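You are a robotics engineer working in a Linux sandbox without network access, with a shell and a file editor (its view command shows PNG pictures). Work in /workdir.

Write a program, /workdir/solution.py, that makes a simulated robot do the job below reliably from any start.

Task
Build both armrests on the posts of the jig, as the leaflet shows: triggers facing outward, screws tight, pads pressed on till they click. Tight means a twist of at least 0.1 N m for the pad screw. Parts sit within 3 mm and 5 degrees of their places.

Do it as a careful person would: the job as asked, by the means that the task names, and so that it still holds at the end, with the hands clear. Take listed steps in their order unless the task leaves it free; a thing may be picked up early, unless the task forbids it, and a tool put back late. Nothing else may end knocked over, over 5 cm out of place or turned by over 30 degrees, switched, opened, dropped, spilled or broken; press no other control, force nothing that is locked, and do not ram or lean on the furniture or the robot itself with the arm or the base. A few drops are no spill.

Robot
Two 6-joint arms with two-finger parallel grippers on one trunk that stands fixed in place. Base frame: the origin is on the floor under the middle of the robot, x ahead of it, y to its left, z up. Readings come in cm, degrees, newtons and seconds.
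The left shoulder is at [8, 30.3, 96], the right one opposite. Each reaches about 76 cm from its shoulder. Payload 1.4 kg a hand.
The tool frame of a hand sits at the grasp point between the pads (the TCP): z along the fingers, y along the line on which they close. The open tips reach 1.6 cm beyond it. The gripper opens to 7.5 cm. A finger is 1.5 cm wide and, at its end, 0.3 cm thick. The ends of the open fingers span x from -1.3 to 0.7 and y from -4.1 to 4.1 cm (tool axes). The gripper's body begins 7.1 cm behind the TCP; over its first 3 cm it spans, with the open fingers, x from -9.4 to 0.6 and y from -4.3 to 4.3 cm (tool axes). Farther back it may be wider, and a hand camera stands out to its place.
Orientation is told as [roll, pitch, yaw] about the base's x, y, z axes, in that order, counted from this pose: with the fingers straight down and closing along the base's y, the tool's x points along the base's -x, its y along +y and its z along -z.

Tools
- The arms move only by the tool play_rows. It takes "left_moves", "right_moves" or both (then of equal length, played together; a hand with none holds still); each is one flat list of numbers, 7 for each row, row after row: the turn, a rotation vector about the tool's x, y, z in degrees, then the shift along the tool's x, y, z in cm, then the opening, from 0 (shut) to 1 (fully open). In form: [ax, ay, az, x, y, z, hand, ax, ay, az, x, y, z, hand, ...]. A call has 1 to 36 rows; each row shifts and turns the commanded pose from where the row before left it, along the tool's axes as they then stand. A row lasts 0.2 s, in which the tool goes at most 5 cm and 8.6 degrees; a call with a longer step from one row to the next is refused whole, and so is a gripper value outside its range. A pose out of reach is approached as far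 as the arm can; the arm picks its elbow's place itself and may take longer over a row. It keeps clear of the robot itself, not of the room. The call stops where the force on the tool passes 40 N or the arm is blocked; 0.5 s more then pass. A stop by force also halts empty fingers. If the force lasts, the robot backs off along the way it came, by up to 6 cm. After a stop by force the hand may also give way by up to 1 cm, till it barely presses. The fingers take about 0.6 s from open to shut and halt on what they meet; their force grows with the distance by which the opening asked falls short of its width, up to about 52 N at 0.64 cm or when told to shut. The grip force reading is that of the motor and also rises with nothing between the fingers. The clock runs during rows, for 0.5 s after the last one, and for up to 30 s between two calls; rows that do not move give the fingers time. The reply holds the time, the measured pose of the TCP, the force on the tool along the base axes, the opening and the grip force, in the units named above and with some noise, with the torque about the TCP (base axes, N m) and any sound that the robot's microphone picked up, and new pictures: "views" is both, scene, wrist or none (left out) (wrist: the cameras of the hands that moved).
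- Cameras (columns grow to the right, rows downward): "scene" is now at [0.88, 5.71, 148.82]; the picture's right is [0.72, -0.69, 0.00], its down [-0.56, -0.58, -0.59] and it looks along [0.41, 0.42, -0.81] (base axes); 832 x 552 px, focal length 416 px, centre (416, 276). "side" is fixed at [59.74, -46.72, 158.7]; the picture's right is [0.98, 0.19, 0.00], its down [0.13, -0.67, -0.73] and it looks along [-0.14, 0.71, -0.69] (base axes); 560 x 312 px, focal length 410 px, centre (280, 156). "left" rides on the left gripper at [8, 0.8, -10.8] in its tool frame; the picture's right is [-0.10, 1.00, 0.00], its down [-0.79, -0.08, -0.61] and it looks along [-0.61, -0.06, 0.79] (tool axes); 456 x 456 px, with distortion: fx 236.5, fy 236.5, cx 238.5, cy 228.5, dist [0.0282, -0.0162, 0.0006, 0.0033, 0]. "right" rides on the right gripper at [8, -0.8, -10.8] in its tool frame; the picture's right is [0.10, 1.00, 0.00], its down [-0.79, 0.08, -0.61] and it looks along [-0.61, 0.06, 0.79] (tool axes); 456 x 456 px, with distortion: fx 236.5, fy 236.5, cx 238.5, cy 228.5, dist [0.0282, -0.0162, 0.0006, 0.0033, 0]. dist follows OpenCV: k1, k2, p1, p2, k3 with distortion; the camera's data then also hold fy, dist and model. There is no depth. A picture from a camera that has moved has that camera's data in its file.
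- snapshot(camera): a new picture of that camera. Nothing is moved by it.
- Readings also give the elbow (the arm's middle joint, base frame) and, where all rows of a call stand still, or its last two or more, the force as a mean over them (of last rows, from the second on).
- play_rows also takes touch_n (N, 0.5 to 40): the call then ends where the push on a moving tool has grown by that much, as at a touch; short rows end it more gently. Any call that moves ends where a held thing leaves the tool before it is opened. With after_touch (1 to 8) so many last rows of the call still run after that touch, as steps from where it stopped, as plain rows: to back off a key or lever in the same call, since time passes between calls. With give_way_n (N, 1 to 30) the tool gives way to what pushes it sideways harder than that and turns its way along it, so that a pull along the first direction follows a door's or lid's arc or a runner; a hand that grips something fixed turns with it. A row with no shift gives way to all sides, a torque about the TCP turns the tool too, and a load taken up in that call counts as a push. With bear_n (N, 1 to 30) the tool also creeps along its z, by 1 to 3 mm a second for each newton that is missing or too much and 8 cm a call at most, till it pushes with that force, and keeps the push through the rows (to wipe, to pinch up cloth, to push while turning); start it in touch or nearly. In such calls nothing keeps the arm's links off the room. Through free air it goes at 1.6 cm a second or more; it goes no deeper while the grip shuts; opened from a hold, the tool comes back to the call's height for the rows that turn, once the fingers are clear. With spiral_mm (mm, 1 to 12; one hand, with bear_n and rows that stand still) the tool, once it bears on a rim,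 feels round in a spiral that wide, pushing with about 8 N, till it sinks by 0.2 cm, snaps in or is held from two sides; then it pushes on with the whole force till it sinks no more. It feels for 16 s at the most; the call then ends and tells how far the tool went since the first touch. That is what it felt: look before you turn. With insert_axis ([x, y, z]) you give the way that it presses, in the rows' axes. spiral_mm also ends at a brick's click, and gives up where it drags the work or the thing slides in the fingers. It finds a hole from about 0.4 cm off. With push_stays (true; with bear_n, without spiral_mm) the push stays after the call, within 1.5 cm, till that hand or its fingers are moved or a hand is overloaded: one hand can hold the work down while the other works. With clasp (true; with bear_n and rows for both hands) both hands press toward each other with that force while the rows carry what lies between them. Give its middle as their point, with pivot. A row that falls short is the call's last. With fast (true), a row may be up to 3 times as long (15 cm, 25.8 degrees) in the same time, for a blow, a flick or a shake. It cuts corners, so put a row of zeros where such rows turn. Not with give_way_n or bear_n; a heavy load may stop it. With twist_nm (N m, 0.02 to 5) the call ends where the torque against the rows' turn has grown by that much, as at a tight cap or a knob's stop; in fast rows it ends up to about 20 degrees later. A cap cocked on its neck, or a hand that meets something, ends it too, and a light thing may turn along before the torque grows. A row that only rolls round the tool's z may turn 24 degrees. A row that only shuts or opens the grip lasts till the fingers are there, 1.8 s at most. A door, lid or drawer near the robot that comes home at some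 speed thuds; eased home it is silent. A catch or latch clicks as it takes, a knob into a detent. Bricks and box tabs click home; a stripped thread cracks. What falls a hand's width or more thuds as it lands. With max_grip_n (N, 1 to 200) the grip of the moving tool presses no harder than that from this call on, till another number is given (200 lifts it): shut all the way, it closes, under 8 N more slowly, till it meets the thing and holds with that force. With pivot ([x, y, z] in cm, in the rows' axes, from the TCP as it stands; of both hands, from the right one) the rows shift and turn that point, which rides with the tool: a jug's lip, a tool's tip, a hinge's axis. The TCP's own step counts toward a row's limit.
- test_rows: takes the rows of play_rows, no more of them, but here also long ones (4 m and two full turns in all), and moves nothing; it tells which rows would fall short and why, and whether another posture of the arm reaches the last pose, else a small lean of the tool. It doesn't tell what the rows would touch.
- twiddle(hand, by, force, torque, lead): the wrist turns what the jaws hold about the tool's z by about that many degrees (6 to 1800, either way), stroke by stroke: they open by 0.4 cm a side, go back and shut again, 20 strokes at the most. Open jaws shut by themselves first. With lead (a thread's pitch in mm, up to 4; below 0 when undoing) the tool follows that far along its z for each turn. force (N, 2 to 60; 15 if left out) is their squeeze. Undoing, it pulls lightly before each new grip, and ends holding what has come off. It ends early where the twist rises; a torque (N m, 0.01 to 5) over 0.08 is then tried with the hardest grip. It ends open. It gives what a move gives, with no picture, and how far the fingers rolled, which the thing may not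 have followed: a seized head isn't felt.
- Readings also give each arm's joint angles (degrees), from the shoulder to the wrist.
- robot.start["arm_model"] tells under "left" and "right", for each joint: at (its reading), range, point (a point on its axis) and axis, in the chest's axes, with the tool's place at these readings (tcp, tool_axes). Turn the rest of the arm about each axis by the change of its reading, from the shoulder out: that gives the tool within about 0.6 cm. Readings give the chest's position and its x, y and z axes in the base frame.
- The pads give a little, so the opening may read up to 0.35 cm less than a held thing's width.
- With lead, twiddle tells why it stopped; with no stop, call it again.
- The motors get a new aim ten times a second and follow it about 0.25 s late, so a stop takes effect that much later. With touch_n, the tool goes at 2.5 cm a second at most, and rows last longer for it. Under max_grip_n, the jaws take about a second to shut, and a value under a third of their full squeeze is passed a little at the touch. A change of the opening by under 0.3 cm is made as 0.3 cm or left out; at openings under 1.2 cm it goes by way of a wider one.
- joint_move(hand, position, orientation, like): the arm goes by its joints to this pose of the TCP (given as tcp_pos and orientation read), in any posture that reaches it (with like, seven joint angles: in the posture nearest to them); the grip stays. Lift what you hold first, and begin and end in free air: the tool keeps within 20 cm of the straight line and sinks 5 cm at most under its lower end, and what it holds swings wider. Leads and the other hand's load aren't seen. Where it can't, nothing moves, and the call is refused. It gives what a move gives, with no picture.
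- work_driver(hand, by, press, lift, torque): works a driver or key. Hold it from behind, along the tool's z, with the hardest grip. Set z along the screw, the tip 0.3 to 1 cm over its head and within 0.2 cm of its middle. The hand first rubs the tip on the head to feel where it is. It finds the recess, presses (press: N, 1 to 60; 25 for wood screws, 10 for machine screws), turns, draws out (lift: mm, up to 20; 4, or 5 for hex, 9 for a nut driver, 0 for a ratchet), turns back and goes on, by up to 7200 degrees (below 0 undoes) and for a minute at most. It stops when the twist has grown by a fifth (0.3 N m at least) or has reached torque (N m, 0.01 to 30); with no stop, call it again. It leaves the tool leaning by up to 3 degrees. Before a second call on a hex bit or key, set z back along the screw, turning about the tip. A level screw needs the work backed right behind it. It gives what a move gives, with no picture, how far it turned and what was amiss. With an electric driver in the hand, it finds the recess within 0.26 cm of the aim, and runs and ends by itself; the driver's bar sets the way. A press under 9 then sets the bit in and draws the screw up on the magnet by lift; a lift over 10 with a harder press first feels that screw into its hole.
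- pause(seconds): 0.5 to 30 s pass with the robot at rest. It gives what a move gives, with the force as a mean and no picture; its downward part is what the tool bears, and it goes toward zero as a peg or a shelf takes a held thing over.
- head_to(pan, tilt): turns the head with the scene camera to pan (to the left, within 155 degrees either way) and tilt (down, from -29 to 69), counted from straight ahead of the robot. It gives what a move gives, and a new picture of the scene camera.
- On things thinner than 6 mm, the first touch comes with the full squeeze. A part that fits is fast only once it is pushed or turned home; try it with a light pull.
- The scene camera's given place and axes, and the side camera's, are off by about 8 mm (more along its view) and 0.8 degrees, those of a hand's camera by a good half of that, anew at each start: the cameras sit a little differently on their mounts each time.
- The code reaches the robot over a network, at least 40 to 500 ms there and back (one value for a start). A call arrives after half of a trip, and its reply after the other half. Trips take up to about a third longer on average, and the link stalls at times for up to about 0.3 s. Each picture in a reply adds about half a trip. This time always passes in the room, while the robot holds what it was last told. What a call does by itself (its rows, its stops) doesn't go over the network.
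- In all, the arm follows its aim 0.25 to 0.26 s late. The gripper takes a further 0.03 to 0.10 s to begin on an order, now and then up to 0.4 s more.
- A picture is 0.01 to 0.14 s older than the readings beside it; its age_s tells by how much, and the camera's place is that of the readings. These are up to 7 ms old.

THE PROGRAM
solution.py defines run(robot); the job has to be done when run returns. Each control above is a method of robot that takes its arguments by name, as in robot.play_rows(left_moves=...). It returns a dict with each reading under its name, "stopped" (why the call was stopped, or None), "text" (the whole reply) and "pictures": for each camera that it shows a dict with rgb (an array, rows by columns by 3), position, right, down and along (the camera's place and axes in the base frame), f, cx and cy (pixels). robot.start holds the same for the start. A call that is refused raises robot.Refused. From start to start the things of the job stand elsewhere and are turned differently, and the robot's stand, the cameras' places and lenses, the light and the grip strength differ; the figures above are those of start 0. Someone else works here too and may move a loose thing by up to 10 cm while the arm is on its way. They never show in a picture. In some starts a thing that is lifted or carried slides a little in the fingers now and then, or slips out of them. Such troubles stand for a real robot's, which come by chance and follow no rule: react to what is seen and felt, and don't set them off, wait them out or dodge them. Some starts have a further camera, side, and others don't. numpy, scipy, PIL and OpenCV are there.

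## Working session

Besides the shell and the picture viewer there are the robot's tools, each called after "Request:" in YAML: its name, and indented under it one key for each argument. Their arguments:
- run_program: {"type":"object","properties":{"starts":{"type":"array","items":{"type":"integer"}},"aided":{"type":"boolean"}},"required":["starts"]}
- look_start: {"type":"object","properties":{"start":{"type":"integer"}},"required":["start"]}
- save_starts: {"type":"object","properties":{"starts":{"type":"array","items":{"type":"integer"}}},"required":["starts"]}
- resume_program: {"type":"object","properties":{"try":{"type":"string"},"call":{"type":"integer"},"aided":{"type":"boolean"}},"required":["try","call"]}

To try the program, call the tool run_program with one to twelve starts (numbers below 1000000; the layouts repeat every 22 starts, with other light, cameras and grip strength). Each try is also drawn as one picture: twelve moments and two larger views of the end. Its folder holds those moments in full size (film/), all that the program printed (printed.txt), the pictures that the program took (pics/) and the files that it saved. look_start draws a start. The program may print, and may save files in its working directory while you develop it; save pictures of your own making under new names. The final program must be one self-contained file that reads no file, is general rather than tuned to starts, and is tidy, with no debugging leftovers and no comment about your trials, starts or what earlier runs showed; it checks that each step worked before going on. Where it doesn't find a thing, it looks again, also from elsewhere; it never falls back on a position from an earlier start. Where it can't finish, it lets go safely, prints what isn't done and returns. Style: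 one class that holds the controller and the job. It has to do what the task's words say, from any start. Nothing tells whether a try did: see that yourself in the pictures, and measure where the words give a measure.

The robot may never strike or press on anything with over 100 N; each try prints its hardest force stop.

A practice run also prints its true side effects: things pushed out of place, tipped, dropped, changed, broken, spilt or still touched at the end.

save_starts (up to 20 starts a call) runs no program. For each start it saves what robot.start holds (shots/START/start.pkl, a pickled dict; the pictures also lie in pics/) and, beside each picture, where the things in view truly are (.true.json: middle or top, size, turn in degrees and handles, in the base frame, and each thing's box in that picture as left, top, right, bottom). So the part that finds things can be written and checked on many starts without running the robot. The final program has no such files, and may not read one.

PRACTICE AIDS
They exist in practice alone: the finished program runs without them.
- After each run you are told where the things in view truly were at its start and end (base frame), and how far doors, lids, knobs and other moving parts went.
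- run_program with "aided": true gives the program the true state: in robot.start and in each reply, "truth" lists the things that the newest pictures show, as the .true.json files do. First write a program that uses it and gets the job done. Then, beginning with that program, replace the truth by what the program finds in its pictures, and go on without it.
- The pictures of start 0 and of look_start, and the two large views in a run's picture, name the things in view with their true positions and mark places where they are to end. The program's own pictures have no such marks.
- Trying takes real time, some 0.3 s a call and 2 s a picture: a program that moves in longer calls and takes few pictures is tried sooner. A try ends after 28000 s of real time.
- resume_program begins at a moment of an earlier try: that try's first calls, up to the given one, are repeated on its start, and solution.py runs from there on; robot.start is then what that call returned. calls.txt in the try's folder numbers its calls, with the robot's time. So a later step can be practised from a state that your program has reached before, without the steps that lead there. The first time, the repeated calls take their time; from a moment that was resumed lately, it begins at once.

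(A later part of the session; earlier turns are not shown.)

```bash
cd /workdir; python3 sm.py 054; ls runs/054_start3 | head -30; ls runs/054_start3/film; sed -n '/^39[0-9] /,/^41[0-9] /p' runs/054_start3/notes.txt | cut -c1-220 | head -40
```

```text
054_1: inv34 coL1/32 co> coR1/30 trR1/23 tr> trL1/25 spR2/38 spL1/32 plL1/49 plR1/33 scL1/27 sc> scR1/25(@424 0.67 0.23 0.72) sc>~ scR1/33 scL1/38 T1 T2 stop@638(2 (right hand): the arm was blocked; the commanded pose) T1 T1 paL1/29(@741 0.95 0.34 0.14) snap@756 paR1/26(@787 0.93 0.36 0.12) snap@796 DONE @799 t=2041 real=2108 cpu=166
054_2: inv34 coL1/25 coR1/29 
   !!96 the trigger is no longer where it was
   trR6/81 trL1/24 
   !!210 the left arm was stopped: out of reach
   spL1/40(@254 0.74 0.13 -0.21) 
   !!272 the spring is not in the fingers as it should be
   HALTED @272 t=819 real=635 cpu=72
054_3: inv50 G tr>~ 
   !!58 the trigger is not in the fingers as it should be
   coL1/28 co> coL1/28 
   !!145 the trigger is no longer where it was
   trL1/35 trL1/25 spL1/30 spL1/33 plL1/64(@346 0.91 0.15 -0.01) plL1/46 sc> stop@405(4 (left hand): the arm was blocked (forearm on somethin) stop@411(4 (left hand): the arm was blocked (forearm on somethin) 
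   !!413 the screw is not in the fingers as it should be
   HALTED @413 t=1322 real=1064 cpu=107
054_4: 
   FAILED@47 e 1459, in examine / self.park(self.other(arm)) / File "/tmp/SRC.py", line 1242, in park / self.travel(arm, PARKED) / File "/tmp/SRC.py", line 1102, in travel / raise Trouble('no free way for the %s arm' % arm.name) / devb.Trouble: no free way for the left arm @47 t=238 real=196 cpu=35
054_5: inv33 G sc> co> coR1/36 coR1/28 trR1/28 
   !!185 the trigger is no longer where it was
   trL1/33 spL1/25 spL1/22 plL1/55(@331 0.88 0.13 -0.02) plR1/73 scR3/67 scL1/24 sc> scR1/37 
   !!561 the left arm was stopped: out of reach
   
   !!565 the left arm was stopped: out of reach
   HALTED @565 t=1632 real=1379 cpu=150
054_6: inv35 coL1/26 co> coL1/27 trL2/36 tr> trR2/44 spL1/31(@248 0.92 0.13 0.10) spL1/33 plL1/94(@380 0.88 0.20 -0.06) plR3/93 scL1/42 
   !!536 the screw is not in the fingers as it should be
   N@538 sc>~ N@540 thud@541 
   !!556 the screw is not in the fingers as it should be
   N@561 sc> scR1/26 scL1/24 sc>~ N@645 
   !!647 the screw is no longer where it was
   HALTED @647 t=1694 real=1495 cpu=209
054_8: inv36 coR1/29 co> coR2/37 tr> trR2/30 trL2/40 spL1/38 spR1/24 plL1/56(@341 0.87 0.15 -0.03) plR1/87 scL3/54 
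   !!493 the left arm was stopped: out of reach
   sc> scL1/32 scL3/71 scR1/34 T1 T1 T1 T1 paL1/26(@831 0.98 0.21 0.10) snap@840 paR1/26(@871 0.28 0.44 0.04) stop@892(6 (right hand): the arm was blocked (hand on something ) 
   !!894 the pad did not click
   stop@916(6 (right hand): the arm was blocked (hand on something ) 
   !!918 the pad did not click
   HALTED @918 t=2381 real=2225 cpu=202
054_9: inv38 coR1/26 co>~ N@84 stop@92(5 (left hand): the held thing left the tool; the comman) 
   !!92 the column is not in the fingers as it should be
   coL1/28 trR3/49 trL1/28 spL1/33 
   !!245 the spring is no longer where it was
   spR1/22 pl> tip@281 pl> tip@302 pl> tip@325 plR1/78(@417 0.95 0.21 0.04) plR1/61(@480 0.95 0.14 0.08) sc> scL1/31 sc>~ sc>~ scR1/33 
   !!802 the screw does not go in
   HALTED @802 t=2198 real=2006 cpu=216
054_10: inv50 G sc>~ 
   !!67 the right arm was stopped: out of reach
   coR1/31 co>~ coL1/29 trR1/35 tr> trL2/32 spR1/25 spR1/40 plL1/86(@415 0.77 0.15 -0.04) pl> tip@428 
   !!444 no grasp brings the plate to its place
   plR1/55 sc> 
   !!521 no grasp brings the screw to its place
   HALTED @521 t=1401 real=1217 cpu=166
054_11: inv35 coR2/37 coR1/34 trR3/45 trR1/27 spL1/21 spR1/30 pl> tip@258 plR1/72 plL1/40 scR1/23(@409 0.63 0.33 0.76) scL1/25 sc>~ N@440 
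   !!647 the screw does not go in
   scL2/43 
   !!702 no grasp brings the screw to its place
   
   !!705 no grasp brings the screw to its place
   HALTED @705 t=1749 real=1639 cpu=212
054_13: inv36 coL1/28 co> coL1/27 trL1/36 trL2/34 spL1/27 spR1/20 pl> tip@254 pl> tip@276 plL1/71(@362 0.94 0.22 0.03) plL1/42 scL2/42 sc> N@453 N@456 sc> sc> 
   !!502 the left arm was stopped: out of reach
   
   !!507 the left arm was stopped: out of reach
   scR1/24(@534 0.75 0.30 0.70) 
   !!536 the left arm was stopped: out of reach
   HALTED @536 t=1630 real=1387 cpu=180
054_16: inv42 coL1/31 co> N@84 coL1/31 tr> 
   !!133 the right arm was stopped: out of reach
   trR2/33 tr> 
   !!186 the right arm was stopped: out of reach
   tr> trL1/29 spL1/39 spL1/34 plL2/42 plR1/34 scL2/39 sc> scR1/31 sc> scL1/38 scL2/49 stop@627(15 (right hand): the arm was blocked; the commanded pos) 
   !!627 the right arm was stopped: stopped in row 15 (right hand): the arm was blocked; the comman
   HALTED @627 t=1640 real=1379 cpu=159
calls.txt
film
film.png
log.pkl
notes.txt
o052_pre-grasp_0.jpg
o069_pre-grasp_0.jpg
o080_measured_0.jpg
o080_measured_1.jpg
o085_measured_0.jpg
o085_measured_1.jpg
o096_inspected_0.jpg
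o096_inspected_1.jpg
o100_pre-grasp_0.jpg
o114_pre-grasp_0.jpg
o125_measured_0.jpg
o125_measured_1.jpg
o129_measured_0.jpg
o129_measured_1.jpg
o141_inspected_0.jpg
o141_inspected_1.jpg
o145_pre-grasp_0.jpg
o149_pre-grasp_0.jpg
o161_measured_0.jpg
o161_measured_1.jpg
o168_measured_0.jpg
o168_measured_1.jpg
o172_measured_0.jpg
o172_measured_1.jpg
o178_measured_0.jpg
00_0s.png
01_36s.png
02_80s.png
03_152s.png
04_230s.png
05_330s.png
06_438s.png
07_602s.png
08_793s.png
09_988s.png
10_1158s.png
11_1322s.png
391 measured [140 0.94 208 0.94 13 1.00 39 0.74] [-0.00 -0.00 0.01 0.08 -0.06 -0.05] [0.04 0.02 0.01 -0.04 0.08 0.01] [-0.01 0.00 0.01 -0.01 0.02 -0.01] [-0.02 0.01 -0.02 -0.09 -0.08 0.12]
391 laid [0.06 0.11]
391 down [-0.01 0.05 0.08]
395 inspected [162 0.98 228 0.96] [-0.01 -0.06 0.04 0.00 0.27 0.17]
395 INSERTED plate 0.97 [0.07 0.04]
395   truth col(55.6 20.0 81.7 y-90 t0) tri(55.6 18.6 85.1 y-90 t0) spr(55.7 20.0 85.8 y104 t0) pla(55.7 20.0 86.4 y-90 t0) col(55.6 34.0 81.7 y90 t0) tri(55.5 35.4 85.1 y90 t0) spr(55.6 34.1 85.8 y-145 t0) pla(55.6 34.0
395 CHECKPOINT 0395 t=1256 real=991
398 stock [35 39] [('scr', 35, 39, 0.59), ('scr', 38, 45, 0.51)]
398 MOVE screw [35 39] left 6.37 None False [-5.40 52 91 57 98 -22] [21 31 132 29 107 -54]
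399 pre-grasp [0.95 0.95] [0.00 0.09 -0.00] [0.00 -0.00 -0.01 0.00 -0.01 -0.00]
401   settle [0.27 0.07 -2.05 -0.36 2.50 0.00] [-5.41 48 91 58 99 -23]
402   settle [0.01 0.01 -1.86 -0.51 2.95 0.03] [-5.41 48 91 57 99 -23]
403   settle [-0.36 -0.07 -1.66 -0.51 3.02 -0.18] [-5.51 49 90 57 99 -23]
404   settle [-0.55 -0.13 -1.27 -0.42 2.82 0.03] [-5.53 50 90 57 99 -23]
405 !! stopped stopped in row 4 (left hand): the arm was blocked (forearm on something outside); the commanded pose is now the measured one []
405   settle [-0.73 -0.08 -1.61 -0.46 4.01 -0.21] [-5.53 49 90 57 98 -23]
406   settle [-1.00 -0.13 -1.38 -0.53 4.53 -0.13] [-5.53 49 91 56 99 -23]
407   settle [-0.64 -0.07 -1.62 -0.31 3.45 -0.08] [-5.53 49 90 57 98 -23]
408   settle [-1.57 -0.62 -0.80 -0.64 5.10 -0.76] [-6.23 50 90 54 99 -23]
409   settle [-1.27 -0.55 -0.52 -0.40 3.76 -0.81] [-6.23 50 90 55 98 -23]
410   settle [-1.45 -0.55 -0.37 -0.32 4.09 -0.76] [-6.23 50 91 55 98 -23]
```

```bash
cd /workdir; ls runs/054_start3/pics | tail -30; ls runs/054_start3/pics | grep -v -E "left|right" | head -20; sed -n 400,416p runs/054_start3/calls.txt | cut -c1-200; tail -30 runs/054_start3/printed.txt | cut -c1-200
```

```text
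420_right.json
420_right.png
424_left.json
424_left.png
425_right.json
425_right.png
428_left.json
428_left.png
429_right.json
429_right.png
436_left.json
436_left.png
437_right.json
437_right.png
439_left.json
439_left.png
440_right.json
440_right.png
442_left.json
442_left.png
443_right.json
443_right.png
446_left.json
446_left.png
447_right.json
447_right.png
450_left.json
450_left.png
451_left.json
451_left.png
000_scene.json
000_scene.png
000_side.json
000_side.png
004_scene.json
004_scene.png
005_scene.json
005_scene.png
044_scene.json
044_scene.png
097_scene.json
097_scene.png
186_scene.json
186_scene.png
400 1289.1 s play_rows
401 1292.1 s play_rows
402 1294.7 s play_rows
403 1297.3 s play_rows
404 1300.0 s play_rows
405 1301.6 s play_rows
406 1304.2 s play_rows
407 1306.8 s play_rows
408 1309.4 s play_rows
409 1312.1 s play_rows
410 1314.7 s play_rows
411 1316.3 s play_rows
412 1318.5 s play_rows
413 1321.7 s play_rows
Setback while trying to mount a column: the trigger is not in the fingers as it should be
Setback while trying to mount a trigger: the trigger is no longer where it was
Setback while trying to mount a screw: the screw is not in the fingers as it should be
```

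View /workdir/runs/054_start3/film/11_1322s.png

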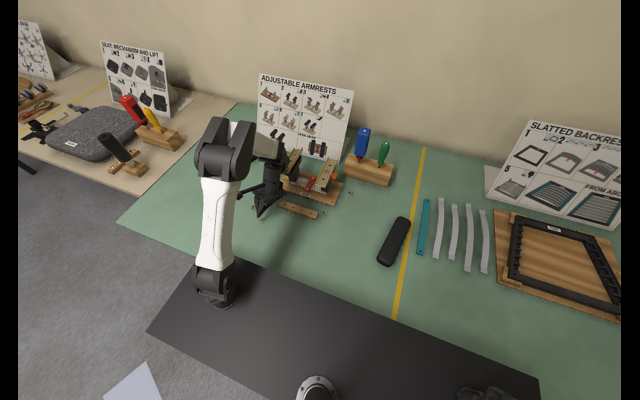

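```bash
cd /workdir; cat > t80.py <<'E'
from off2 import *
def show(run,st,calls):
    D,L=loadrun(run,st)
    for i in calls:
        restore(D,L,i,[])
        for a in D.arms.values():
            q=D.joints(a)
            if abs(q-PARKED).max()<10: continue
            P=link_poses(a,q)
            out=[]
            for t in D.things:
                if t.loose or t.kind=='block': continue
                pts=apply(t.pose,box_beads(BOXES[t.kind],0.4)[:,:3])
                for nm,p,sp in zip(('up','fore','wrist','tool'),P,ARM+[hand_beads(a.width)]):
                    loc=apply(inv(p),pts)
                    d=norm(loc[:,None]-sp[:,:3])-sp[:,3]
                    k=d.min(1).argmin()
                    out.append((d.min(),t.kind,nm,loc[k]))
            out.sort(key=first)
            print(i,a.name,fmt(q),' | '.join('%.2f %s %s %s'%(d,k,n,fmt(l)) for d,k,n,l in out[:3]))
show('054_start3','0395',range(399,413))
print()
import glob;print([f[-8:-4] for f in sorted(glob.glob('runs/054_start6/state_0*'))])
show('054_start6','05',range(519,536))
E
python3 t80.py
```

```text
399 left [-5.37 47 90 62 98 -23] 1.09 plate tool [-11 1.94 -11] | 3.20 column tool [-13 2.44 -12] | 3.46 plate wrist [-6.11 0.37 12]
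400 left [-5.37 47 90 62 98 -23] 1.08 plate tool [-11 1.94 -11] | 3.19 column tool [-13 2.45 -12] | 3.48 plate wrist [-6.12 0.38 12]
401 left [-5.41 48 91 58 99 -23] 0.92 plate tool [-9.84 1.71 -12] | 2.38 plate wrist [-5.37 0.34 11] | 2.69 column tool [-12 2.55 -11]
402 left [-5.41 48 91 57 99 -23] 0.91 plate tool [-9.75 1.67 -12] | 2.27 plate wrist [-5.29 0.34 11] | 2.61 column tool [-12 2.51 -11]
403 left [-5.51 49 90 57 99 -23] 0.84 plate tool [-9.48 1.61 -12] | 1.97 plate wrist [-5.00 0.27 11] | 2.37 column tool [-12 2.32 -11]
404 left [-5.53 50 90 57 99 -23] 1.18 plate tool [-9.38 1.65 -12] | 1.66 plate wrist [-4.92 0.25 11] | 2.42 column tool [-12 2.36 -11]
405 left [-5.53 49 90 57 98 -23] 0.60 plate tool [-9.38 1.54 -12] | 2.01 plate wrist [-4.90 0.25 11] | 2.17 column tool [-12 2.25 -11]
406 left [-5.53 49 91 56 99 -23] 0.66 plate tool [-9.32 1.54 -12] | 1.91 plate wrist [-4.85 0.25 11] | 2.13 column tool [-12 2.24 -11]
407 left [-5.53 49 90 57 98 -23] 0.67 plate tool [-9.34 1.56 -12] | 1.92 plate wrist [-4.85 0.25 11] | 2.18 column tool [-12 2.28 -11]
408 left [-6.23 50 90 54 99 -23] 0.95 plate tool [-9.16 1.22 -12] | 1.44 plate wrist [-4.56 -0.29 11] | 2.00 column tool [-12 1.64 -11]
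409 left [-6.23 50 90 55 98 -23] 1.16 plate wrist [-4.62 -0.29 10] | 1.27 plate tool [-8.93 1.14 -14] | 2.29 column tool [-12 1.76 -11]
410 left [-6.23 50 91 55 98 -23] 1.11 plate wrist [-4.60 -0.29 10] | 1.25 plate tool [-8.90 1.16 -14] | 2.20 jig tool [-6.10 -2.25 -1.41]
411 left [-6.23 50 90 53 98 -23] 0.67 plate tool [-8.78 1.04 -12] | 1.24 plate wrist [-4.17 -0.29 11] | 1.51 column tool [-11 1.43 -11]
412 left [-6.23 50 90 53 98 -23] 0.61 plate tool [-8.80 1.03 -12] | 1.29 plate wrist [-4.18 -0.29 11] | 1.52 column tool [-11 1.41 -11]

['0062', '0080', '0109', '0147', '0170', '0215', '0248', '0283', '0380', '0475', '0519', '0538', '0564', '0578', '0605', '0635']
519 left [18 34 81 23 101 13] 3.03 screw tool [2.77 -0.54 3.68] | 3.19 plate tool [2.92 1.63 3.76] | 4.32 spring tool [4.85 -0.45 2.41]
519 right [26 54 45 50 44 -102] 3.48 driver tool [14 -1.83 -10] | 4.89 plate tool [3.12 7.18 4.35] | 5.43 spring tool [4.46 7.37 3.53]
520 right [26 54 45 50 44 -102] 3.49 driver tool [14 -1.80 -10] | 4.92 plate tool [3.12 7.22 4.36] | 5.46 spring tool [4.46 7.40 3.53]
521 right [57 50 74 77 89 -82] 10.39 jig tool [7.62 -12 2.99] | 10.53 plate tool [15 -11 -8.58] | 12.86 column tool [16 -13 -7.98]
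523 left [36 58 68 64 68 62] 3.13 plate tool [-12 -3.08 -13] | 3.77 plate wrist [-5.42 3.72 12] | 4.36 jig tool [-12 3.54 -1.32]
524 left [36 58 68 64 68 62] 3.13 plate tool [-12 -3.08 -13] | 3.77 plate wrist [-5.42 3.72 12] | 4.36 jig tool [-12 3.54 -1.32]
525 left [36 58 68 64 68 62] 3.12 plate tool [-12 -3.07 -13] | 3.78 plate wrist [-5.41 3.73 12] | 4.36 jig tool [-11 2.86 -1.17]
526 left [37 62 67 62 68 61] 2.23 jig tool [-9.99 3.19 -2.95] | 2.37 plate wrist [-4.31 4.15 10] | 3.24 plate tool [-11 -1.41 -16]
527 left [37 61 69 60 68 61] 1.73 jig tool [-10 3.29 -3.51] | 2.35 plate wrist [-4.55 4.15 9.61] | 3.27 plate tool [-11 -1.71 -16]
528 left [37 62 69 60 69 61] 1.53 jig tool [-10 3.06 -3.71] | 2.36 plate wrist [-4.63 4.23 9.34] | 3.25 plate tool [-11 -1.83 -16]
529 left [37 62 69 60 69 61] 1.49 jig tool [-10 3.12 -3.76] | 2.32 plate wrist [-4.59 4.23 9.29] | 3.21 plate tool [-11 -1.75 -16]
530 left [37 62 68 60 68 61] 1.42 jig tool [-10 3.17 -3.86] | 2.27 plate wrist [-4.53 4.24 9.22] | 3.14 plate tool [-11 -1.72 -16]
531 left [37 62 69 59 69 61] 1.06 jig tool [-9.94 3.07 -4.19] | 2.23 plate wrist [-4.60 4.24 8.87] | 3.06 plate tool [-11 -1.85 -17]
532 left [37 62 69 59 69 61] 1.08 jig tool [-9.94 2.97 -4.18] | 2.23 plate wrist [-4.61 4.24 8.84] | 3.06 plate tool [-11 -1.90 -17]
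533 left [37 62 69 59 69 61] 1.14 jig tool [-9.93 2.89 -4.11] | 2.25 plate wrist [-4.63 4.24 8.86] | 3.09 plate tool [-11 -1.91 -17]
534 left [37 62 69 60 69 61] 1.17 jig tool [-10 3.17 -4.15] | 2.25 plate wrist [-4.64 4.24 8.85] | 3.09 plate tool [-11 -1.92 -17]
535 left [37 62 69 60 69 61] 1.14 jig tool [-9.66 -2.27 -3.99] | 2.26 plate wrist [-4.66 4.25 8.83] | 3.10 plate tool [-11 -1.94 -17]
```

```bash
cd /workdir; cat > t81.py <<'E'
from off2 import *
from vis0 import tile
# find hand-camera pictures which show the other arm's wrist link well
import glob
cands=[]
for run,st in (('054_start1','setup'),('054_start8','setup'),('054_start9','setup')):
    D,L=loadrun(run,st)
    for i in range(40,len(L)):
        pics=L[i][2].get('pictures') or {}
        for n in pics:
            if n in('left','right') and L[i][3]:
                restore(D,L,i,[i]);a=D.arms[n];o=D.other(a)
                cam=D.tool(a)@a.mount;W=link_poses(o,D.joints(o))[2]
                p=apply(inv(cam),apply(W,[0,0,7.4]))
                if p[2]>10 and abs(p[:2]/p[2]).max()<0.62 and p[2]<45:
                    cands.append((run,i,n,unit(apply(inv(W),cam[:3,3])-[0,0,7.4]),p[2]))
print(len(cands))
pickle.dump(cands,open('cands.pkl','wb'))
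for c in cands[::max(1,len(cands)//40)]: print(c[0],c[1],c[2],fmt(c[3]),fmt(c[4]))
E
python3 t81.py
```

```text
90
054_start1 246 right [0.06 -0.95 0.32] 24.92
054_start1 256 right [0.03 -0.96 0.29] 24.47
054_start1 265 right [0.08 -0.93 0.35] 24.55
054_start1 417 left [-0.28 0.84 0.47] 24.99
054_start1 462 left [-0.57 0.66 0.49] 25.69
054_start1 476 left [-0.50 0.63 0.59] 25.01
054_start1 495 left [0.31 0.91 0.25] 34.40
054_start1 502 left [0.29 0.92 0.27] 35.43
054_start1 515 left [0.29 0.93 0.20] 35.72
054_start1 783 left [-0.48 0.66 0.58] 26.14
054_start8 154 left [0.04 0.86 0.51] 22.00
054_start8 162 left [0.03 0.87 0.49] 22.24
054_start8 172 left [0.08 0.83 0.56] 22.02
054_start8 194 right [-0.33 -0.79 0.52] 22.66
054_start8 205 right [-0.34 -0.80 0.50] 22.66
054_start8 215 right [-0.27 -0.77 0.58] 22.16
054_start8 454 right [-0.22 -0.97 -0.05] 21.83
054_start8 462 right [-0.24 -0.97 -0.05] 22.18
054_start8 472 right [-0.23 -0.97 -0.04] 22.05
054_start8 650 left [-0.70 0.57 0.43] 25.16
054_start8 661 left [-0.64 0.59 0.48] 24.30
054_start8 793 left [-0.04 0.93 0.36] 18.92
054_start9 139 left [-0.16 0.81 0.57] 22.04
054_start9 150 left [-0.19 0.81 0.56] 22.17
054_start9 165 left [-0.09 0.91 0.40] 23.31
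054_start9 174 left [-0.03 0.88 0.48] 22.91
054_start9 521 right [-0.38 -0.77 0.52] 23.67
054_start9 529 right [-0.29 -0.77 0.57] 23.82
054_start9 629 left [-0.27 0.60 0.75] 28.22
054_start9 637 left [-0.28 0.60 0.75] 28.25
054_start9 647 left [-0.28 0.59 0.76] 27.98
054_start9 653 left [-0.28 0.59 0.76] 27.99
054_start9 661 left [-0.33 0.66 0.68] 23.10
054_start9 670 left [-0.34 0.66 0.67] 23.08
054_start9 683 left [-0.55 0.70 0.45] 27.83
054_start9 693 left [-0.55 0.70 0.46] 27.61
054_start9 710 left [-0.55 0.70 0.45] 27.58
054_start9 719 left [-0.55 0.70 0.46] 27.61
054_start9 727 left [-0.41 0.63 0.66] 35.29
054_start9 739 left [-0.44 0.62 0.65] 34.95
054_start9 745 left [-0.44 0.62 0.65] 35.01
054_start9 760 left [-0.46 0.59 0.66] 34.28
054_start9 772 left [-0.46 0.60 0.66] 34.16
054_start9 782 left [-0.22 0.55 0.80] 26.96
054_start9 792 left [-0.22 0.55 0.81] 26.80
```

```bash
cd /workdir; cat > t82.py <<'E'
from off2 import *
import sys
def ortho(view,F,axis,c,half=16,ppc=16):
    # resample the picture on the plane through c, normal to an axis of frame F
    u,v=[k for k in range(3) if k!=axis]
    g=np.arange(-half,half,1/ppc);U,V=np.meshgrid(g,g)
    P=np.zeros(U.shape+(3,))+c;P[...,u]+=U;P[...,v]+=V
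    uv=project(view,apply(F,P.reshape(-1,3))).reshape(U.shape+(2,)).astype(np.float32)
    im=cv2.remap(view.rgb,uv,None,cv2.INTER_CUBIC)
    im=(255*(np.clip(im[...,::-1],0,255)/255.)**.55).astype(np.uint8).copy()
    def px(p):
        # project a 3d point (frame F) along the ray to the plane
        e=apply(inv(F),world(view.camera)[:3,3]);t=(c[axis]-e[axis])/(p[axis]-e[axis]);q=e+t*(p-e)
        return (q[[u,v]]-np.array(c)[[u,v]]+half)*ppc,t
    return im,px
ims=[]
for run,i,n in (('054_start1',246,'right'),('054_start8',462,'right'),('054_start1',495,'left'),('054_start8',793,'left'),('054_start8',650,'left'),('054_start9',150,'left')):
    D,L=loadrun(run,'setup');v=view_at(D,L,i);o=D.other(D.arms[n]);P=link_poses(o,D.joints(o));W=P[2]
    im,px=ortho(v,W,1,np.array([0,0,9.]))
    for p,sp,col in zip(P,ARM+[PALM],((255,0,0),(0,255,0),(0,255,255),(255,0,255))):
        for s in place_beads(inv(W)@p,sp):
            c,t=px(s[:3])
            if t>0 and abs(c).max()<3000: cv2.circle(im,tuple(int(x) for x in c),int(s[3]*t*16),col,1,cv2.LINE_AA)
    for x in range(-15,16,5):
        for z in range(-5,25,5): cv2.circle(im,tuple(int(a) for a in px(np.array([x,0,z],float))[0]),2,(0,0,255) if x==0 and z==0 else (255,255,255),-1)
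    cv2.putText(im,'%s %d q=%s'%(run[4:],i,fmt(D.joints(o).round())),(5,15),0,.45,(255,255,255))
    ims.append(im)
cv2.imwrite('v/b.png',np.vstack([np.hstack(ims[:3]),np.hstack(ims[3:])]))
E
python3 t82.py
```

```text
(no output)
```

View /workdir/v/b.png

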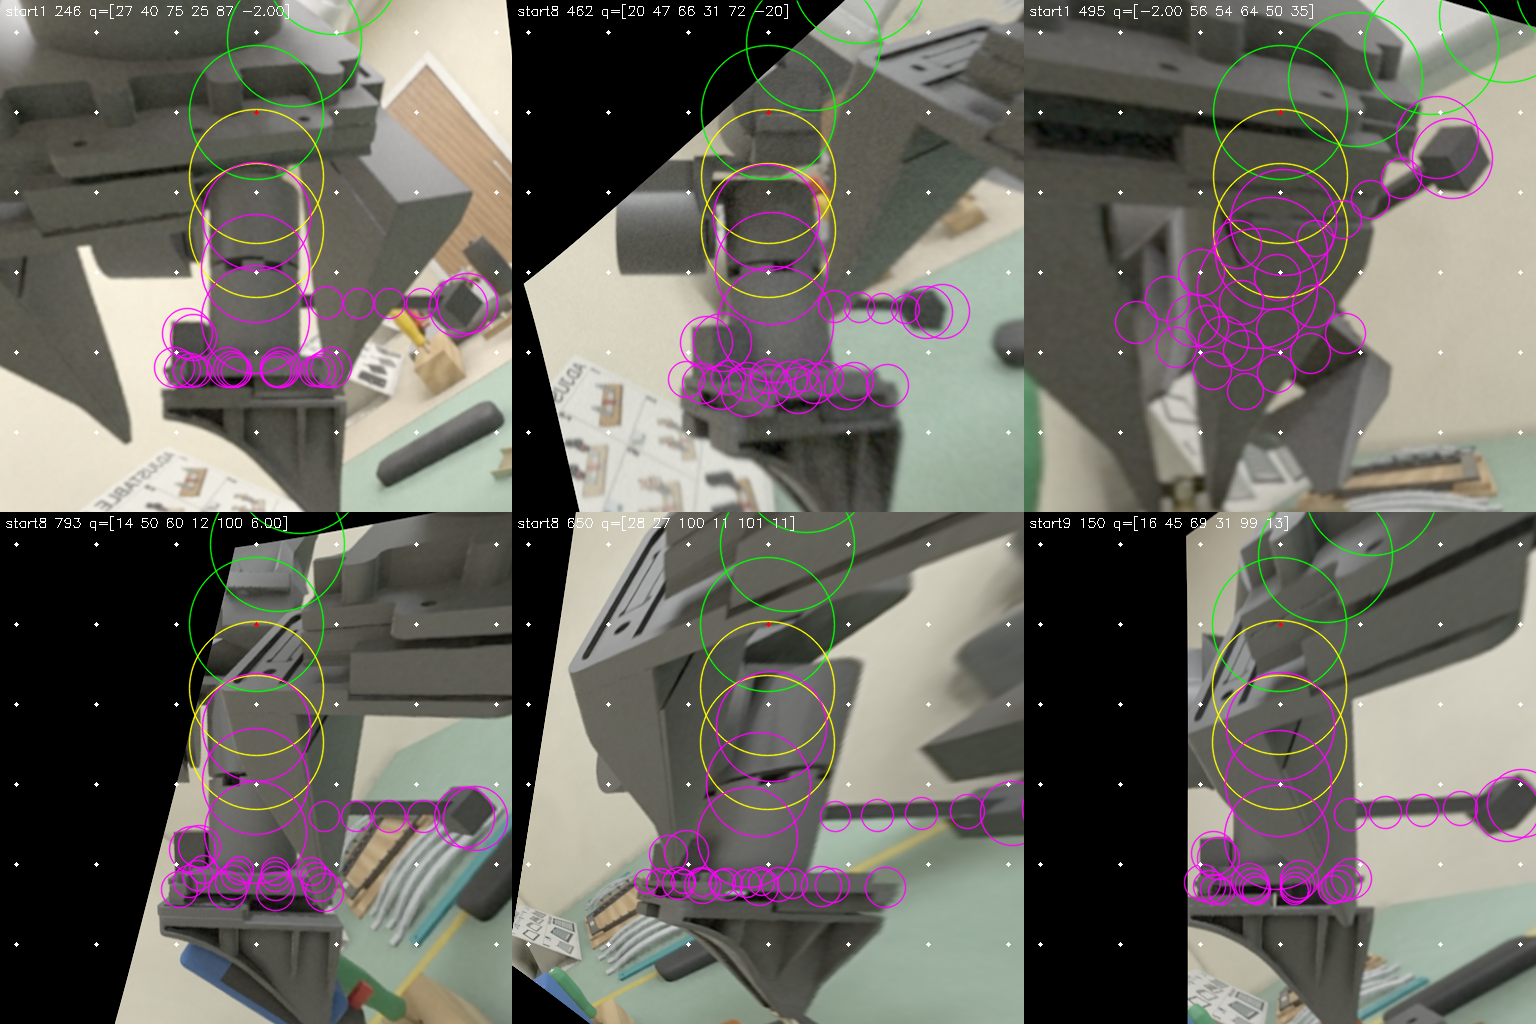

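```bash
cd /workdir; python3 - <<'E'
from ed import *
sub('a_geo.py',"       beads([0, 0, 4], [0, 0, 7.4], 2, 4.2)]","       np.vstack([beads([0, 0, 4], [0, 0, 7.4], 2, 4.2), beads([-4.5, 0, 7.4], [-7.4, 0, 7.4], 2, 3.7)])]")
sub('b2_models.py',"'wrist': [piece(prism(-4, 7, -4.5, 4.5, -3, 11), outline=False)],","'wrist': [piece(prism(-4, 4, -4.5, 4.5, -3, 11), outline=False), piece(prism(-9.7, -4, -3, 3, 4.4, 10.4, 0), outline=False)],")
sub('b2_models.py',"10.4, 0), outline","10.4), outline")
E
python3 t80.py | cut -c1-120 | sed -n '1p;3p;7p;11p;20,30p'
cat > t83.py <<'E'
from off2 import *
ims=[]
for s,cam,h in ((0,'side','left'),(0,'side','right'),(3,'side','right'),(3,'side','left'),(5,'scene','left'),(8,'scene','left')):
    S=pickle.load(open('shots/%d/start.pkl'%s,'rb'))
    if cam not in S['pictures']: cam='scene'
    class Rb: start=S
    D=ArmrestBuilder(Rb);pic=S['pictures'][cam];v=make_view(pic,body('block',picture_pose(pic)),[])
    a=D.arms[h];P=link_poses(a,D.joints(a));c=project(v,apply(P[1],[-4,0,18]));half=30*v.focal[0]/norm(apply(P[1],[-4,0,18])-pic['position']);sc=256/half
    im=cv2.warpAffine(v.rgb,np.array([[sc,0,-(c[0]-half)*sc],[0,sc,-(c[1]-half)*sc]],float),(512,512),flags=cv2.INTER_CUBIC)
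    im=(255*(np.clip(im[...,::-1],0,255)/255.)**.6).astype(np.uint8).copy()
    for p,sp,col in zip(P,ARM+[PALM],((255,0,0),(0,255,0),(0,255,255),(255,0,255))):
        for b in place_beads(p,sp):
            u=(project(v,b[:3])-c+half)*sc;z=apply(inv(world(v.camera)),b[:3])[2]
            cv2.circle(im,tuple(int(x) for x in u),int(b[3]/z*v.focal[0]*sc),col,1,cv2.LINE_AA)
    ims.append(im)
cv2.imwrite('v/b.png',np.vstack([np.hstack(ims[:3]),np.hstack(ims[3:])]))
E
python3 t83.py
```

```text
399 left [-5.37 47 90 62 98 -23] 0.23 plate wrist [-8.67 0.05 11] | 1.09 plate tool [-11 1.94 -11] | 1.31 column wrist [
401 left [-5.41 48 91 58 99 -23] -0.67 plate wrist [-8.33 -0.03 10] | 0.41 column wrist [-8.47 0.12 11] | 0.92 plate too
405 left [-5.53 49 90 57 98 -23] -0.68 plate wrist [-8.25 -0.17 10] | 0.39 column wrist [-8.37 -0.02 11] | 0.60 plate to
409 left [-6.23 50 90 55 98 -23] -1.77 plate wrist [-7.99 -0.51 9.17] | -0.70 column wrist [-8.09 -0.61 10] | 0.05 trigg
521 right [57 50 74 77 89 -82] 10.39 jig tool [7.62 -12 2.99] | 10.53 plate tool [15 -11 -8.58] | 12.86 column tool [16 
523 left [36 58 68 64 68 62] 0.43 plate wrist [-7.68 0.76 11] | 1.96 column wrist [-9.43 2.12 12] | 3.13 plate tool [-12
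524 left [36 58 68 64 68 62] 0.43 plate wrist [-7.68 0.76 11] | 1.96 column wrist [-9.43 2.12 12] | 3.13 plate tool [-12
525 left [36 58 68 64 68 62] 0.46 plate wrist [-7.67 0.77 11] | 1.98 column wrist [-9.42 2.13 12] | 3.12 plate tool [-12
526 left [37 62 67 62 68 61] -0.99 plate wrist [-6.60 1.22 9.68] | 0.45 column wrist [-8.33 2.59 11] | 2.23 jig tool [-9
527 left [37 61 69 60 68 61] -1.46 plate wrist [-6.85 1.22 9.19] | 0.17 column wrist [-8.57 2.59 10] | 1.73 jig tool [-1
528 left [37 62 69 60 69 61] -1.66 plate wrist [-6.93 1.30 8.91] | 0.06 column wrist [-8.65 2.67 9.73] | 1.53 jig tool [
529 left [37 62 69 60 69 61] -1.69 plate wrist [-6.89 1.30 8.86] | 0.01 column wrist [-8.61 2.67 9.67] | 1.49 jig tool [
530 left [37 62 68 60 68 61] -1.71 plate wrist [-6.83 1.31 8.78] | -0.04 column wrist [-8.55 2.69 9.60] | 1.42 jig tool 
531 left [37 62 69 59 69 61] -1.95 plate wrist [-6.90 1.31 8.44] | -0.21 column wrist [-8.63 2.69 9.26] | 1.06 jig tool 
532 left [37 62 69 59 69 61] -1.97 plate wrist [-6.91 1.31 8.41] | -0.22 column wrist [-8.63 2.69 9.22] | 1.08 jig tool 
```

View /workdir/v/b.png

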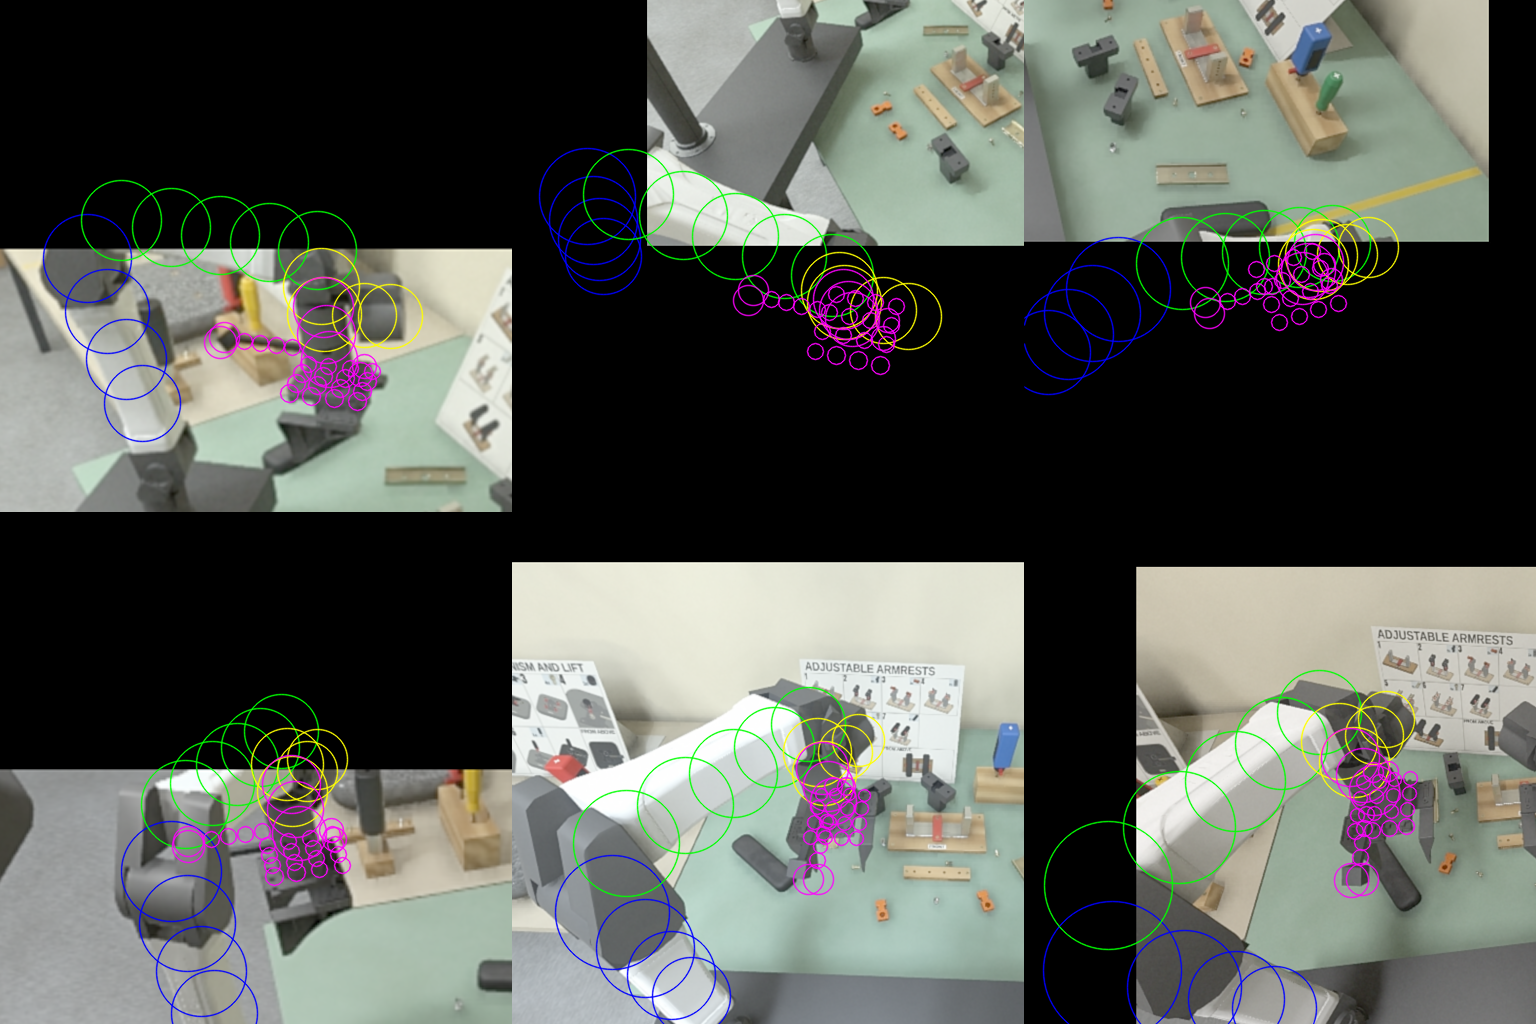

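```bash
cd /workdir; cat > t84.py <<'E'
from off2 import *
import re
# scan a run for near contacts of the arms' bodies with fixed things and each other
def scan(d):
    L=pickle.load(open(d+'/log.pkl','rb'));S=sorted(glob.glob(d+'/state_0*.pkl'));marks=[int(f[-8:-4]) for f in S]
    D=load(d+'/state_inventory.pkl');cur=None;out=[]
    for i in range(40,len(L)):
        if L[i][0]!='play_rows' : continue
        k=max([j for j,m in enumerate(marks) if m<i],default=None)
        if k!=cur: D=load(S[k]);cur=k
        for h,a in D.arms.items():
            if h+'_moves' not in L[i][1]: continue
            restore(D,L,i,[]);q1=D.joints(a);q0=L[i-1][3][h]['q']
            # replay commanded rows
            T=forward(a.nominal,L[i-1][3][h]['aim']);Q=[q0]
            rows=np.reshape(L[i][1][h+'_moves'],(-1,7))
            if norm(q1-q0)>8:
                for r in rows: T=T@from_step(np.r_[r[3:6],r[:3]]);Q.append(inverse(a.nominal,T)+a.offset)
            Q=np.array(Q+[q1]);Q=Q[np.isfinite(Q).all(1)]
            P=link_poses(a,Q)
            for nm,p,sp in (('fore',P[1],ARM[1]),('wrist',P[2],ARM[2]),('palm',P[3],PALM)):
                B=place_beads(p,sp)
                for t in D.things:
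                    if t.loose or t.kind=='block' or (t.kind=='driver' and L[i][3][h]['held']=='driver'): continue
                    box=np.reshape(BOXES[t.kind],(-1,3,2))
                    g=box_gap(B,[inv(t.pose@shift(*b.mean(1))) for b in box],[(b[:,1]-b[:,0])/2 for b in box]).min()
                    if g<0.1: out.append((i,h[0],nm,t.kind,round(g,1)))
            g=D.apart(a,Q,D.joints(D.other(a))).min()
            if g<0: out.append((i,h[0],'other','',round(g,1)))
    res=[];last={}
    for o in out:
        key=o[1:4]
        if key in last and o[0]-last[key][1]<8: last[key][1]=o[0];last[key][2]=min(last[key][2],o[4])
        else: last[key]=[o[0],o[0],o[4]];res.append((key,last[key]))
    print(d[5:],'; '.join('%s %d-%d %.1f'%(' '.join(k),*v) for k,v in res))
for a in sys.argv[1:]:
    for d in sorted(glob.glob('runs/%s*'%a)):
        if os.path.exists(d+'/state_inventory.pkl'): scan(d)
E
time python3 t84.py 054
```

```text
054_start1 l other  460-460 -1.0; r other  463-477 -1.1; l other  710-710 -3.1
054_start10 
054_start11 r other  474-474 -0.6; l other  477-513 -0.5; r other  514-514 -0.5
054_start13 r other  420-420 -2.4; l other  423-449 -2.8; r other  452-452 -3.0; r palm plate 458-466 -0.0
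054_start16 r wrist column 86-86 -1.9; r palm jig 86-86 -1.7; r palm column 86-86 -1.5; l palm plate 401-407 -0.4; r other  408-408 -0.4; l other  411-412 -0.2
054_start2 
054_start3 r palm jig 98-98 0.0; l wrist plate 399-413 -1.8; l wrist column 404-411 -0.8; l wrist trigger 409-411 0.0
054_start5 r palm trigger 411-417 -0.4
054_start6 l wrist plate 526-537 -2.0; l wrist column 528-537 -0.2; l palm plate 542-542 0.0; l palm column 556-563 -2.4; l palm plate 557-563 -2.0; l palm trigger 563-563 -0.0; l palm spring 563-563 0.1; l palm column 647-647 -0.7; l palm plate 647-647 -0.7
054_start8 r wrist column 553-554 -0.4; r wrist plate 553-554 -1.1; r wrist trigger 553-554 -1.2
054_start9 r wrist plate 603-618 -2.5; r wrist column 605-617 -0.5
real	0m23.826s
user	0m20.189s
sys	0m2.819s
```

```bash
cd /workdir; awk '$1>=605 && $1<=630' runs/054_start16/notes.txt | cut -c1-170 | grep -v settle | head -24; cat > t85.py <<'E'
from off2 import *
D,L=loadrun('054_start16','05')
for i in range(624,628):
    print(i,L[i][0],{k:(len(v)//7 if isinstance(v,list) else v) for k,v in L[i][1].items()},fmt(L[i][3]['right']['q']),fmt(L[i][3]['right']['aim']),fmt(L[i][3]['left']['q']),L[i][2]['right_wrist_force'])
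a=D.arms['right'];T=forward(a.nominal,L[626][3]['right']['aim'])
for r in np.reshape(L[627][1]['right_moves'],(-1,7)):
    T=T@from_step(np.r_[r[3:6],r[:3]]);print(fmt(inverse(a.nominal,T)),fmt(T[:3,3]))
print(L[627][2]['text'][:400])
E
python3 t85.py
```

```text
607 measured [21 0.95 1.00 1.00 0.00 0.00 20 0.85] [-0.03 -0.00 0.04 -0.17 0.59 -0.04] [0.00 0.00 0.01 0.01 -0.02 0.07] [0.00 0.00 -0.02 0.05 -0.02 -0.01] [0.03 -0.01 -0.
607 hover [-0.02 -0.10 1.67] [0.40 0.22 2.25]
608   probe 0.83 0.66 0 [-0.02 0.08] 0.88
609   probe 0.83 0.83 0.20 [0.05 -0.05] 0.88
609 probed [-0.00 0.03 0.83]
609 down [-0.00 0.03 0.83]
613 inspected [17 0.71 7.00 0.43] [-0.05 -0.13 -0.00 -3.62 -0.80 -0.11]
613 INSERTED screw 0.62 [0.20 0.68]
613   truth col(55.6 0.0 81.7 y-90 t0) tri(55.6 -1.4 85.1 y-90 t0) spr(55.7 0.0 85.8 y148 t0) pla(55.7 13.9 86.4 y90 t0) col(55.6 14.0 81.7 y90 t0) tri(55.6 15.4 85.1 y91
613 CHECKPOINT 0613 t=1596 real=1344
615 driver 4.73 [164 0.82 220 0.87] [-0.06 -0.03 0.01 -0.03 0.02 -0.05] [0.06 0.00 0.03 -0.08 -0.09 0.19]
618 gripped [0.09 -0.06 0.06 -0.04 0.46 0.04] 4.17
619   drawn 1 [0.15 0.01 1.60 0.06 -0.31 -0.17] [-0.7, 0.1, -4.0]
620   drawn 2 [0.15 -0.03 2.58 0.01 -0.22 -0.17] [0.0, -0.8, -4.2]
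621   drawn 3 [0.17 -0.05 3.74 -0.05 -0.31 -0.00] [1.6, 2.2, -4.1]
622   drawn 4 [0.20 -0.05 4.72 0.02 -0.40 -0.18] [-1.9, -1.9, -3.7]
623   drawn 5 [0.18 -0.04 5.67 -0.02 -0.32 -0.18] [-2.1, -1.5, -4.6]
624   drawn 6 [0.35 0.12 6.98 0.26 -0.66 -0.12] [-2.5, -2.3, -4.5]
625   drawn 7 [0.44 0.18 8.18 0.38 -0.91 -0.12] [-1.1, -0.5, -2.6]
626   drawn 8 [0.43 0.07 9.16 0.25 -0.86 -0.25] [1.0, 0.6, -3.6]
627 !! stopped stopped in row 15 (right hand): the arm was blocked; the commanded pose is now the measured one []
627 TROUBLE the right arm was stopped: stopped in row 15 (right hand): the arm was blocked; the commanded pose is now the measured one
627 HALTED
627 END t=1640 real=1379 cpu=159
624 play_rows {'right_moves': 8} [23 48 71 -4.16 112 11] [25 45 70 -12 115 8.97] [-116 12 74 61 89 -0.16] [-2.5, -2.3, -4.5]
625 play_rows {'right_moves': 8} [23 47 69 -2.43 112 11] [25 45 68 -9.89 115 8.86] [-116 12 74 61 89 -0.16] [-1.1, -0.5, -2.6]
626 play_rows {'right_moves': 8} [23 47 68 -0.42 112 11] [25 44 67 -8.00 115 8.86] [-116 12 74 61 89 -0.16] [1.0, 0.6, -3.6]
627 play_rows {'right_moves': 15} [39 49 51 15 90 1.26] [41 48 51 12 92 -0.63] [-116 12 74 61 89 -0.16] [-0.4, 0.0, -1.7]
[25 40 68 -6.05 115 8.86] [68 -8.43 106]
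[25 36 68 -4.09 115 8.87] [67 -8.94 109]
[25 31 69 -2.13 115 8.87] [66 -9.54 113]
[28 32 66 -0.14 111 7.21] [65 -5.63 113]
[30 33 63 1.85 108 5.54] [63 -1.80 114]
[33 33 60 3.84 104 3.87] [62 1.91 115]
[36 34 58 5.83 100 2.21] [60 5.48 116]
[39 34 55 7.83 96 0.54] [57 8.88 117]
[41 35 52 9.82 92 -1.12] [55 12 118]
[41 40 51 6.98 92 -1.12] [57 14 114]
[41 45 51 4.14 92 -1.12] [58 15 110]
[41 47 50 3.28 92 -1.12] [58 15 109]
[41 47 50 3.28 92 -1.12] [58 15 109]
[41 47 50 3.28 92 -1.12] [58 15 109]
[41 46 51 3.63 92 -0.82] [58 15 109]
time_s: 1640.2
left_tcp_pos: [-12.33, 65.95, 107.24]
left_orientation: [0.8, -32.3, 115.1]
left_wrist_force: [-0.2, -0.7, -0.1]
left_moment: [0.01, -0.01, 0.02]
left_opening: 1.87
left_grasp_force: 0.2
left_joint angles: [-116.9, 11.6, 0.0, 73.6, 62.5, 89.8, -1.5]
left_elbow: [2.69, 36.49, 121.9]
right_tcp_pos: [57.38, 14.12, 102.78]
right_orientation: [-4.1, -69.0, 43.1]
right_wrist_force: [-0.4,
```

```bash
cd /workdir; grep -l "was blocked;" runs/*/notes.txt | tr '\n' ' '; cat > t86.py <<'E'
from off2 import *
A={h:Record(side=s,base=shift(6,30*s,96)) for h,s in SIDES.items()}
for d in sorted(glob.glob('runs/05[0-5]*')+glob.glob('runs/04[5-9]*')):
    if not os.path.exists(d+'/log.pkl') or 'driver' not in open(d+'/notes.txt').read(): continue
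    L=pickle.load(open(d+'/log.pkl','rb'));rows=[]
    for i in range(2,len(L)):
        if L[i][0]!='play_rows' or not L[i-1][3]: continue
        for h in A:
            s=L[i][3][h]
            if s['held']=='driver' and h+'_moves' in L[i][1]:
                T=forward(A[h],L[i-1][3][h]['aim'])
                for r in np.reshape(L[i][1][h+'_moves'],(-1,7)): T=T@from_step(np.r_[r[3:6],r[:3]])
                e=to_step(inv(T)@forward(A[h],s['read']))
                rows.append((norm(e[:3]),norm(e[3:]),i,bool(L[i][2]['stopped']),len(L[i][1][h+'_moves'])//7))
    if rows: print(d[5:],len(rows),'max ok',' '.join('%.1f/%.1f@%d'%r[:3] for r in sorted([r for r in rows if not r[3]],reverse=True)[:4]),'STOP',['%.1f/%.1f@%d n%d %s'%(*r[:3],r[4],L[r[2]][2]['stopped'][11:60]) for r in rows if r[3]])
E
python3 t86.py; awk '$1>=632 && $1<=642' runs/054_start1/notes.txt | cut -c1-150
```

```text
runs/038_start14/notes.txt runs/042_start14/notes.txt runs/043_start14/notes.txt runs/045_start14/notes.txt runs/054_start1/notes.txt runs/054_start16/notes.txt 053_start1 219 max ok 6.8/11.7@1043 6.8/11.3@1373 6.8/11.1@1209 6.8/11.3@1176 STOP []
053_start7 86 max ok 7.0/12.7@924 6.8/12.0@953 6.7/12.5@981 6.1/12.2@1014 STOP []
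054_start1 92 max ok 7.9/13.2@545 7.2/12.5@577 6.7/12.3@674 6.7/12.4@607 STOP ['7.6/13.5@638 n2 row 2 (right hand): the arm was blocked; the comm']
054_start16 9 max ok 4.9/7.3@619 4.9/7.5@620 4.8/7.5@623 4.7/7.3@622 STOP ['6.5/11.0@627 n15 row 15 (right hand): the arm was blocked; the com']
054_start8 67 max ok 7.6/13.2@691 7.2/12.8@715 7.2/13.0@742 6.5/12.4@772 STOP []
632   probe 0.93 0.72 0 [-0.03 0.17] 0.98
633   probe 0.93 0.75 0.20 [0.01 0.09] 0.98
634   probe 0.93 0.82 0.40 [-0.26 0.17] 0.98
636 measured [185 0.94 170 0.88 42 0.81 0.00 0.00] [0.01 0.00 -0.02 -0.11 -0.23 -0.06] [-0.03 0.00 0.02 0.04 0.06 0.03] [0.01 0.01 0.00 0.01 -0.03 -0.
636 bit [-0.03 0.08 0.58]
638 !! stopped stopped in row 2 (right hand): the arm was blocked; the commanded pose is now the measured one []
640   run 10.50 [0.11 -0.12 0.00] -0.04 [3.7, 1.1, 4.7]
641   run 10.50 [0.15 -0.17 -0.08] 0.03 [1.9, 0.9, 5.8]
642   run 10.50 [0.16 -0.20 -0.13] 0.02 [2.5, 0.6, 4.2]
```

```bash
cd /workdir; sed -n 624,628p runs/054_start16/calls.txt; cat > t87.py <<'E'
from off2 import *
A={h:Record(side=s,base=shift(6,30*s,96)) for h,s in SIDES.items()}
for d in ['runs/038_start14','runs/042_start14','runs/043_start14','runs/045_start14','runs/054_start1','runs/054_start16']:
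    if not os.path.exists(d+'/log.pkl'): continue
    L=pickle.load(open(d+'/log.pkl','rb'))
    for i in range(2,len(L)):
        if L[i][0]=='play_rows' and L[i][2]['stopped'] and 'blocked' in L[i][2]['stopped']:
            h='left' if 'left_moves' in L[i][1] else 'right'
            T=forward(A[h],L[i-1][3][h]['aim']);R=np.reshape(L[i][1][h+'_moves'],(-1,7));E=[]
            import re;n=int(re.findall(r'row (\d+)',L[i][2]['stopped'])[0])
            for r in R[:n]: T=T@from_step(np.r_[r[3:6],r[:3]])
            b=to_step(inv(T)@forward(A[h],L[i-1][3][h]['read']));e=to_step(inv(T)@forward(A[h],L[i][3][h]['read']))
            print(d[5:],i,L[i][3][h]['held'],'row',n,'of',len(R),'dt %.1f'%(L[i][2]['time_s']-L[i-1][2]['time_s']),'err before %.1f/%.1f after %.1f/%.1f'%(norm(b[:3]),norm(b[3:]),norm(e[:3]),norm(e[3:])),fmt(inverse(A[h],T)-L[i][3][h]['read']),L[i][2]['stopped'][30:70],L[i][2][h+'_wrist_force'])
E
python3 t87.py
```

```text
624 1631.6 s play_rows
625 1633.8 s play_rows
626 1636.0 s play_rows
627 1640.2 s play_rowsTraceback (most recent call last):
  File "/workdir/t87.py", line 13, in <module>
    print(d[5:],i,L[i][3][h]['held'],'row',n,'of',len(R),'dt %.1f'%(L[i][2]['time_s']-L[i-1][2]['time_s']),'err before %.1f/%.1f after %.1f/%.1f'%(norm(b[:3]),norm(b[3:]),norm(e[:3]),norm(e[3:])),fmt(inverse(A[h],T)-L[i][3][h]['read']),L[i][2]['stopped'][30:70],L[i][2][h+'_wrist_force'])
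                                                                                      ~~~~~~~~~^^^^^^^^^^
KeyError: 'time_s'
```

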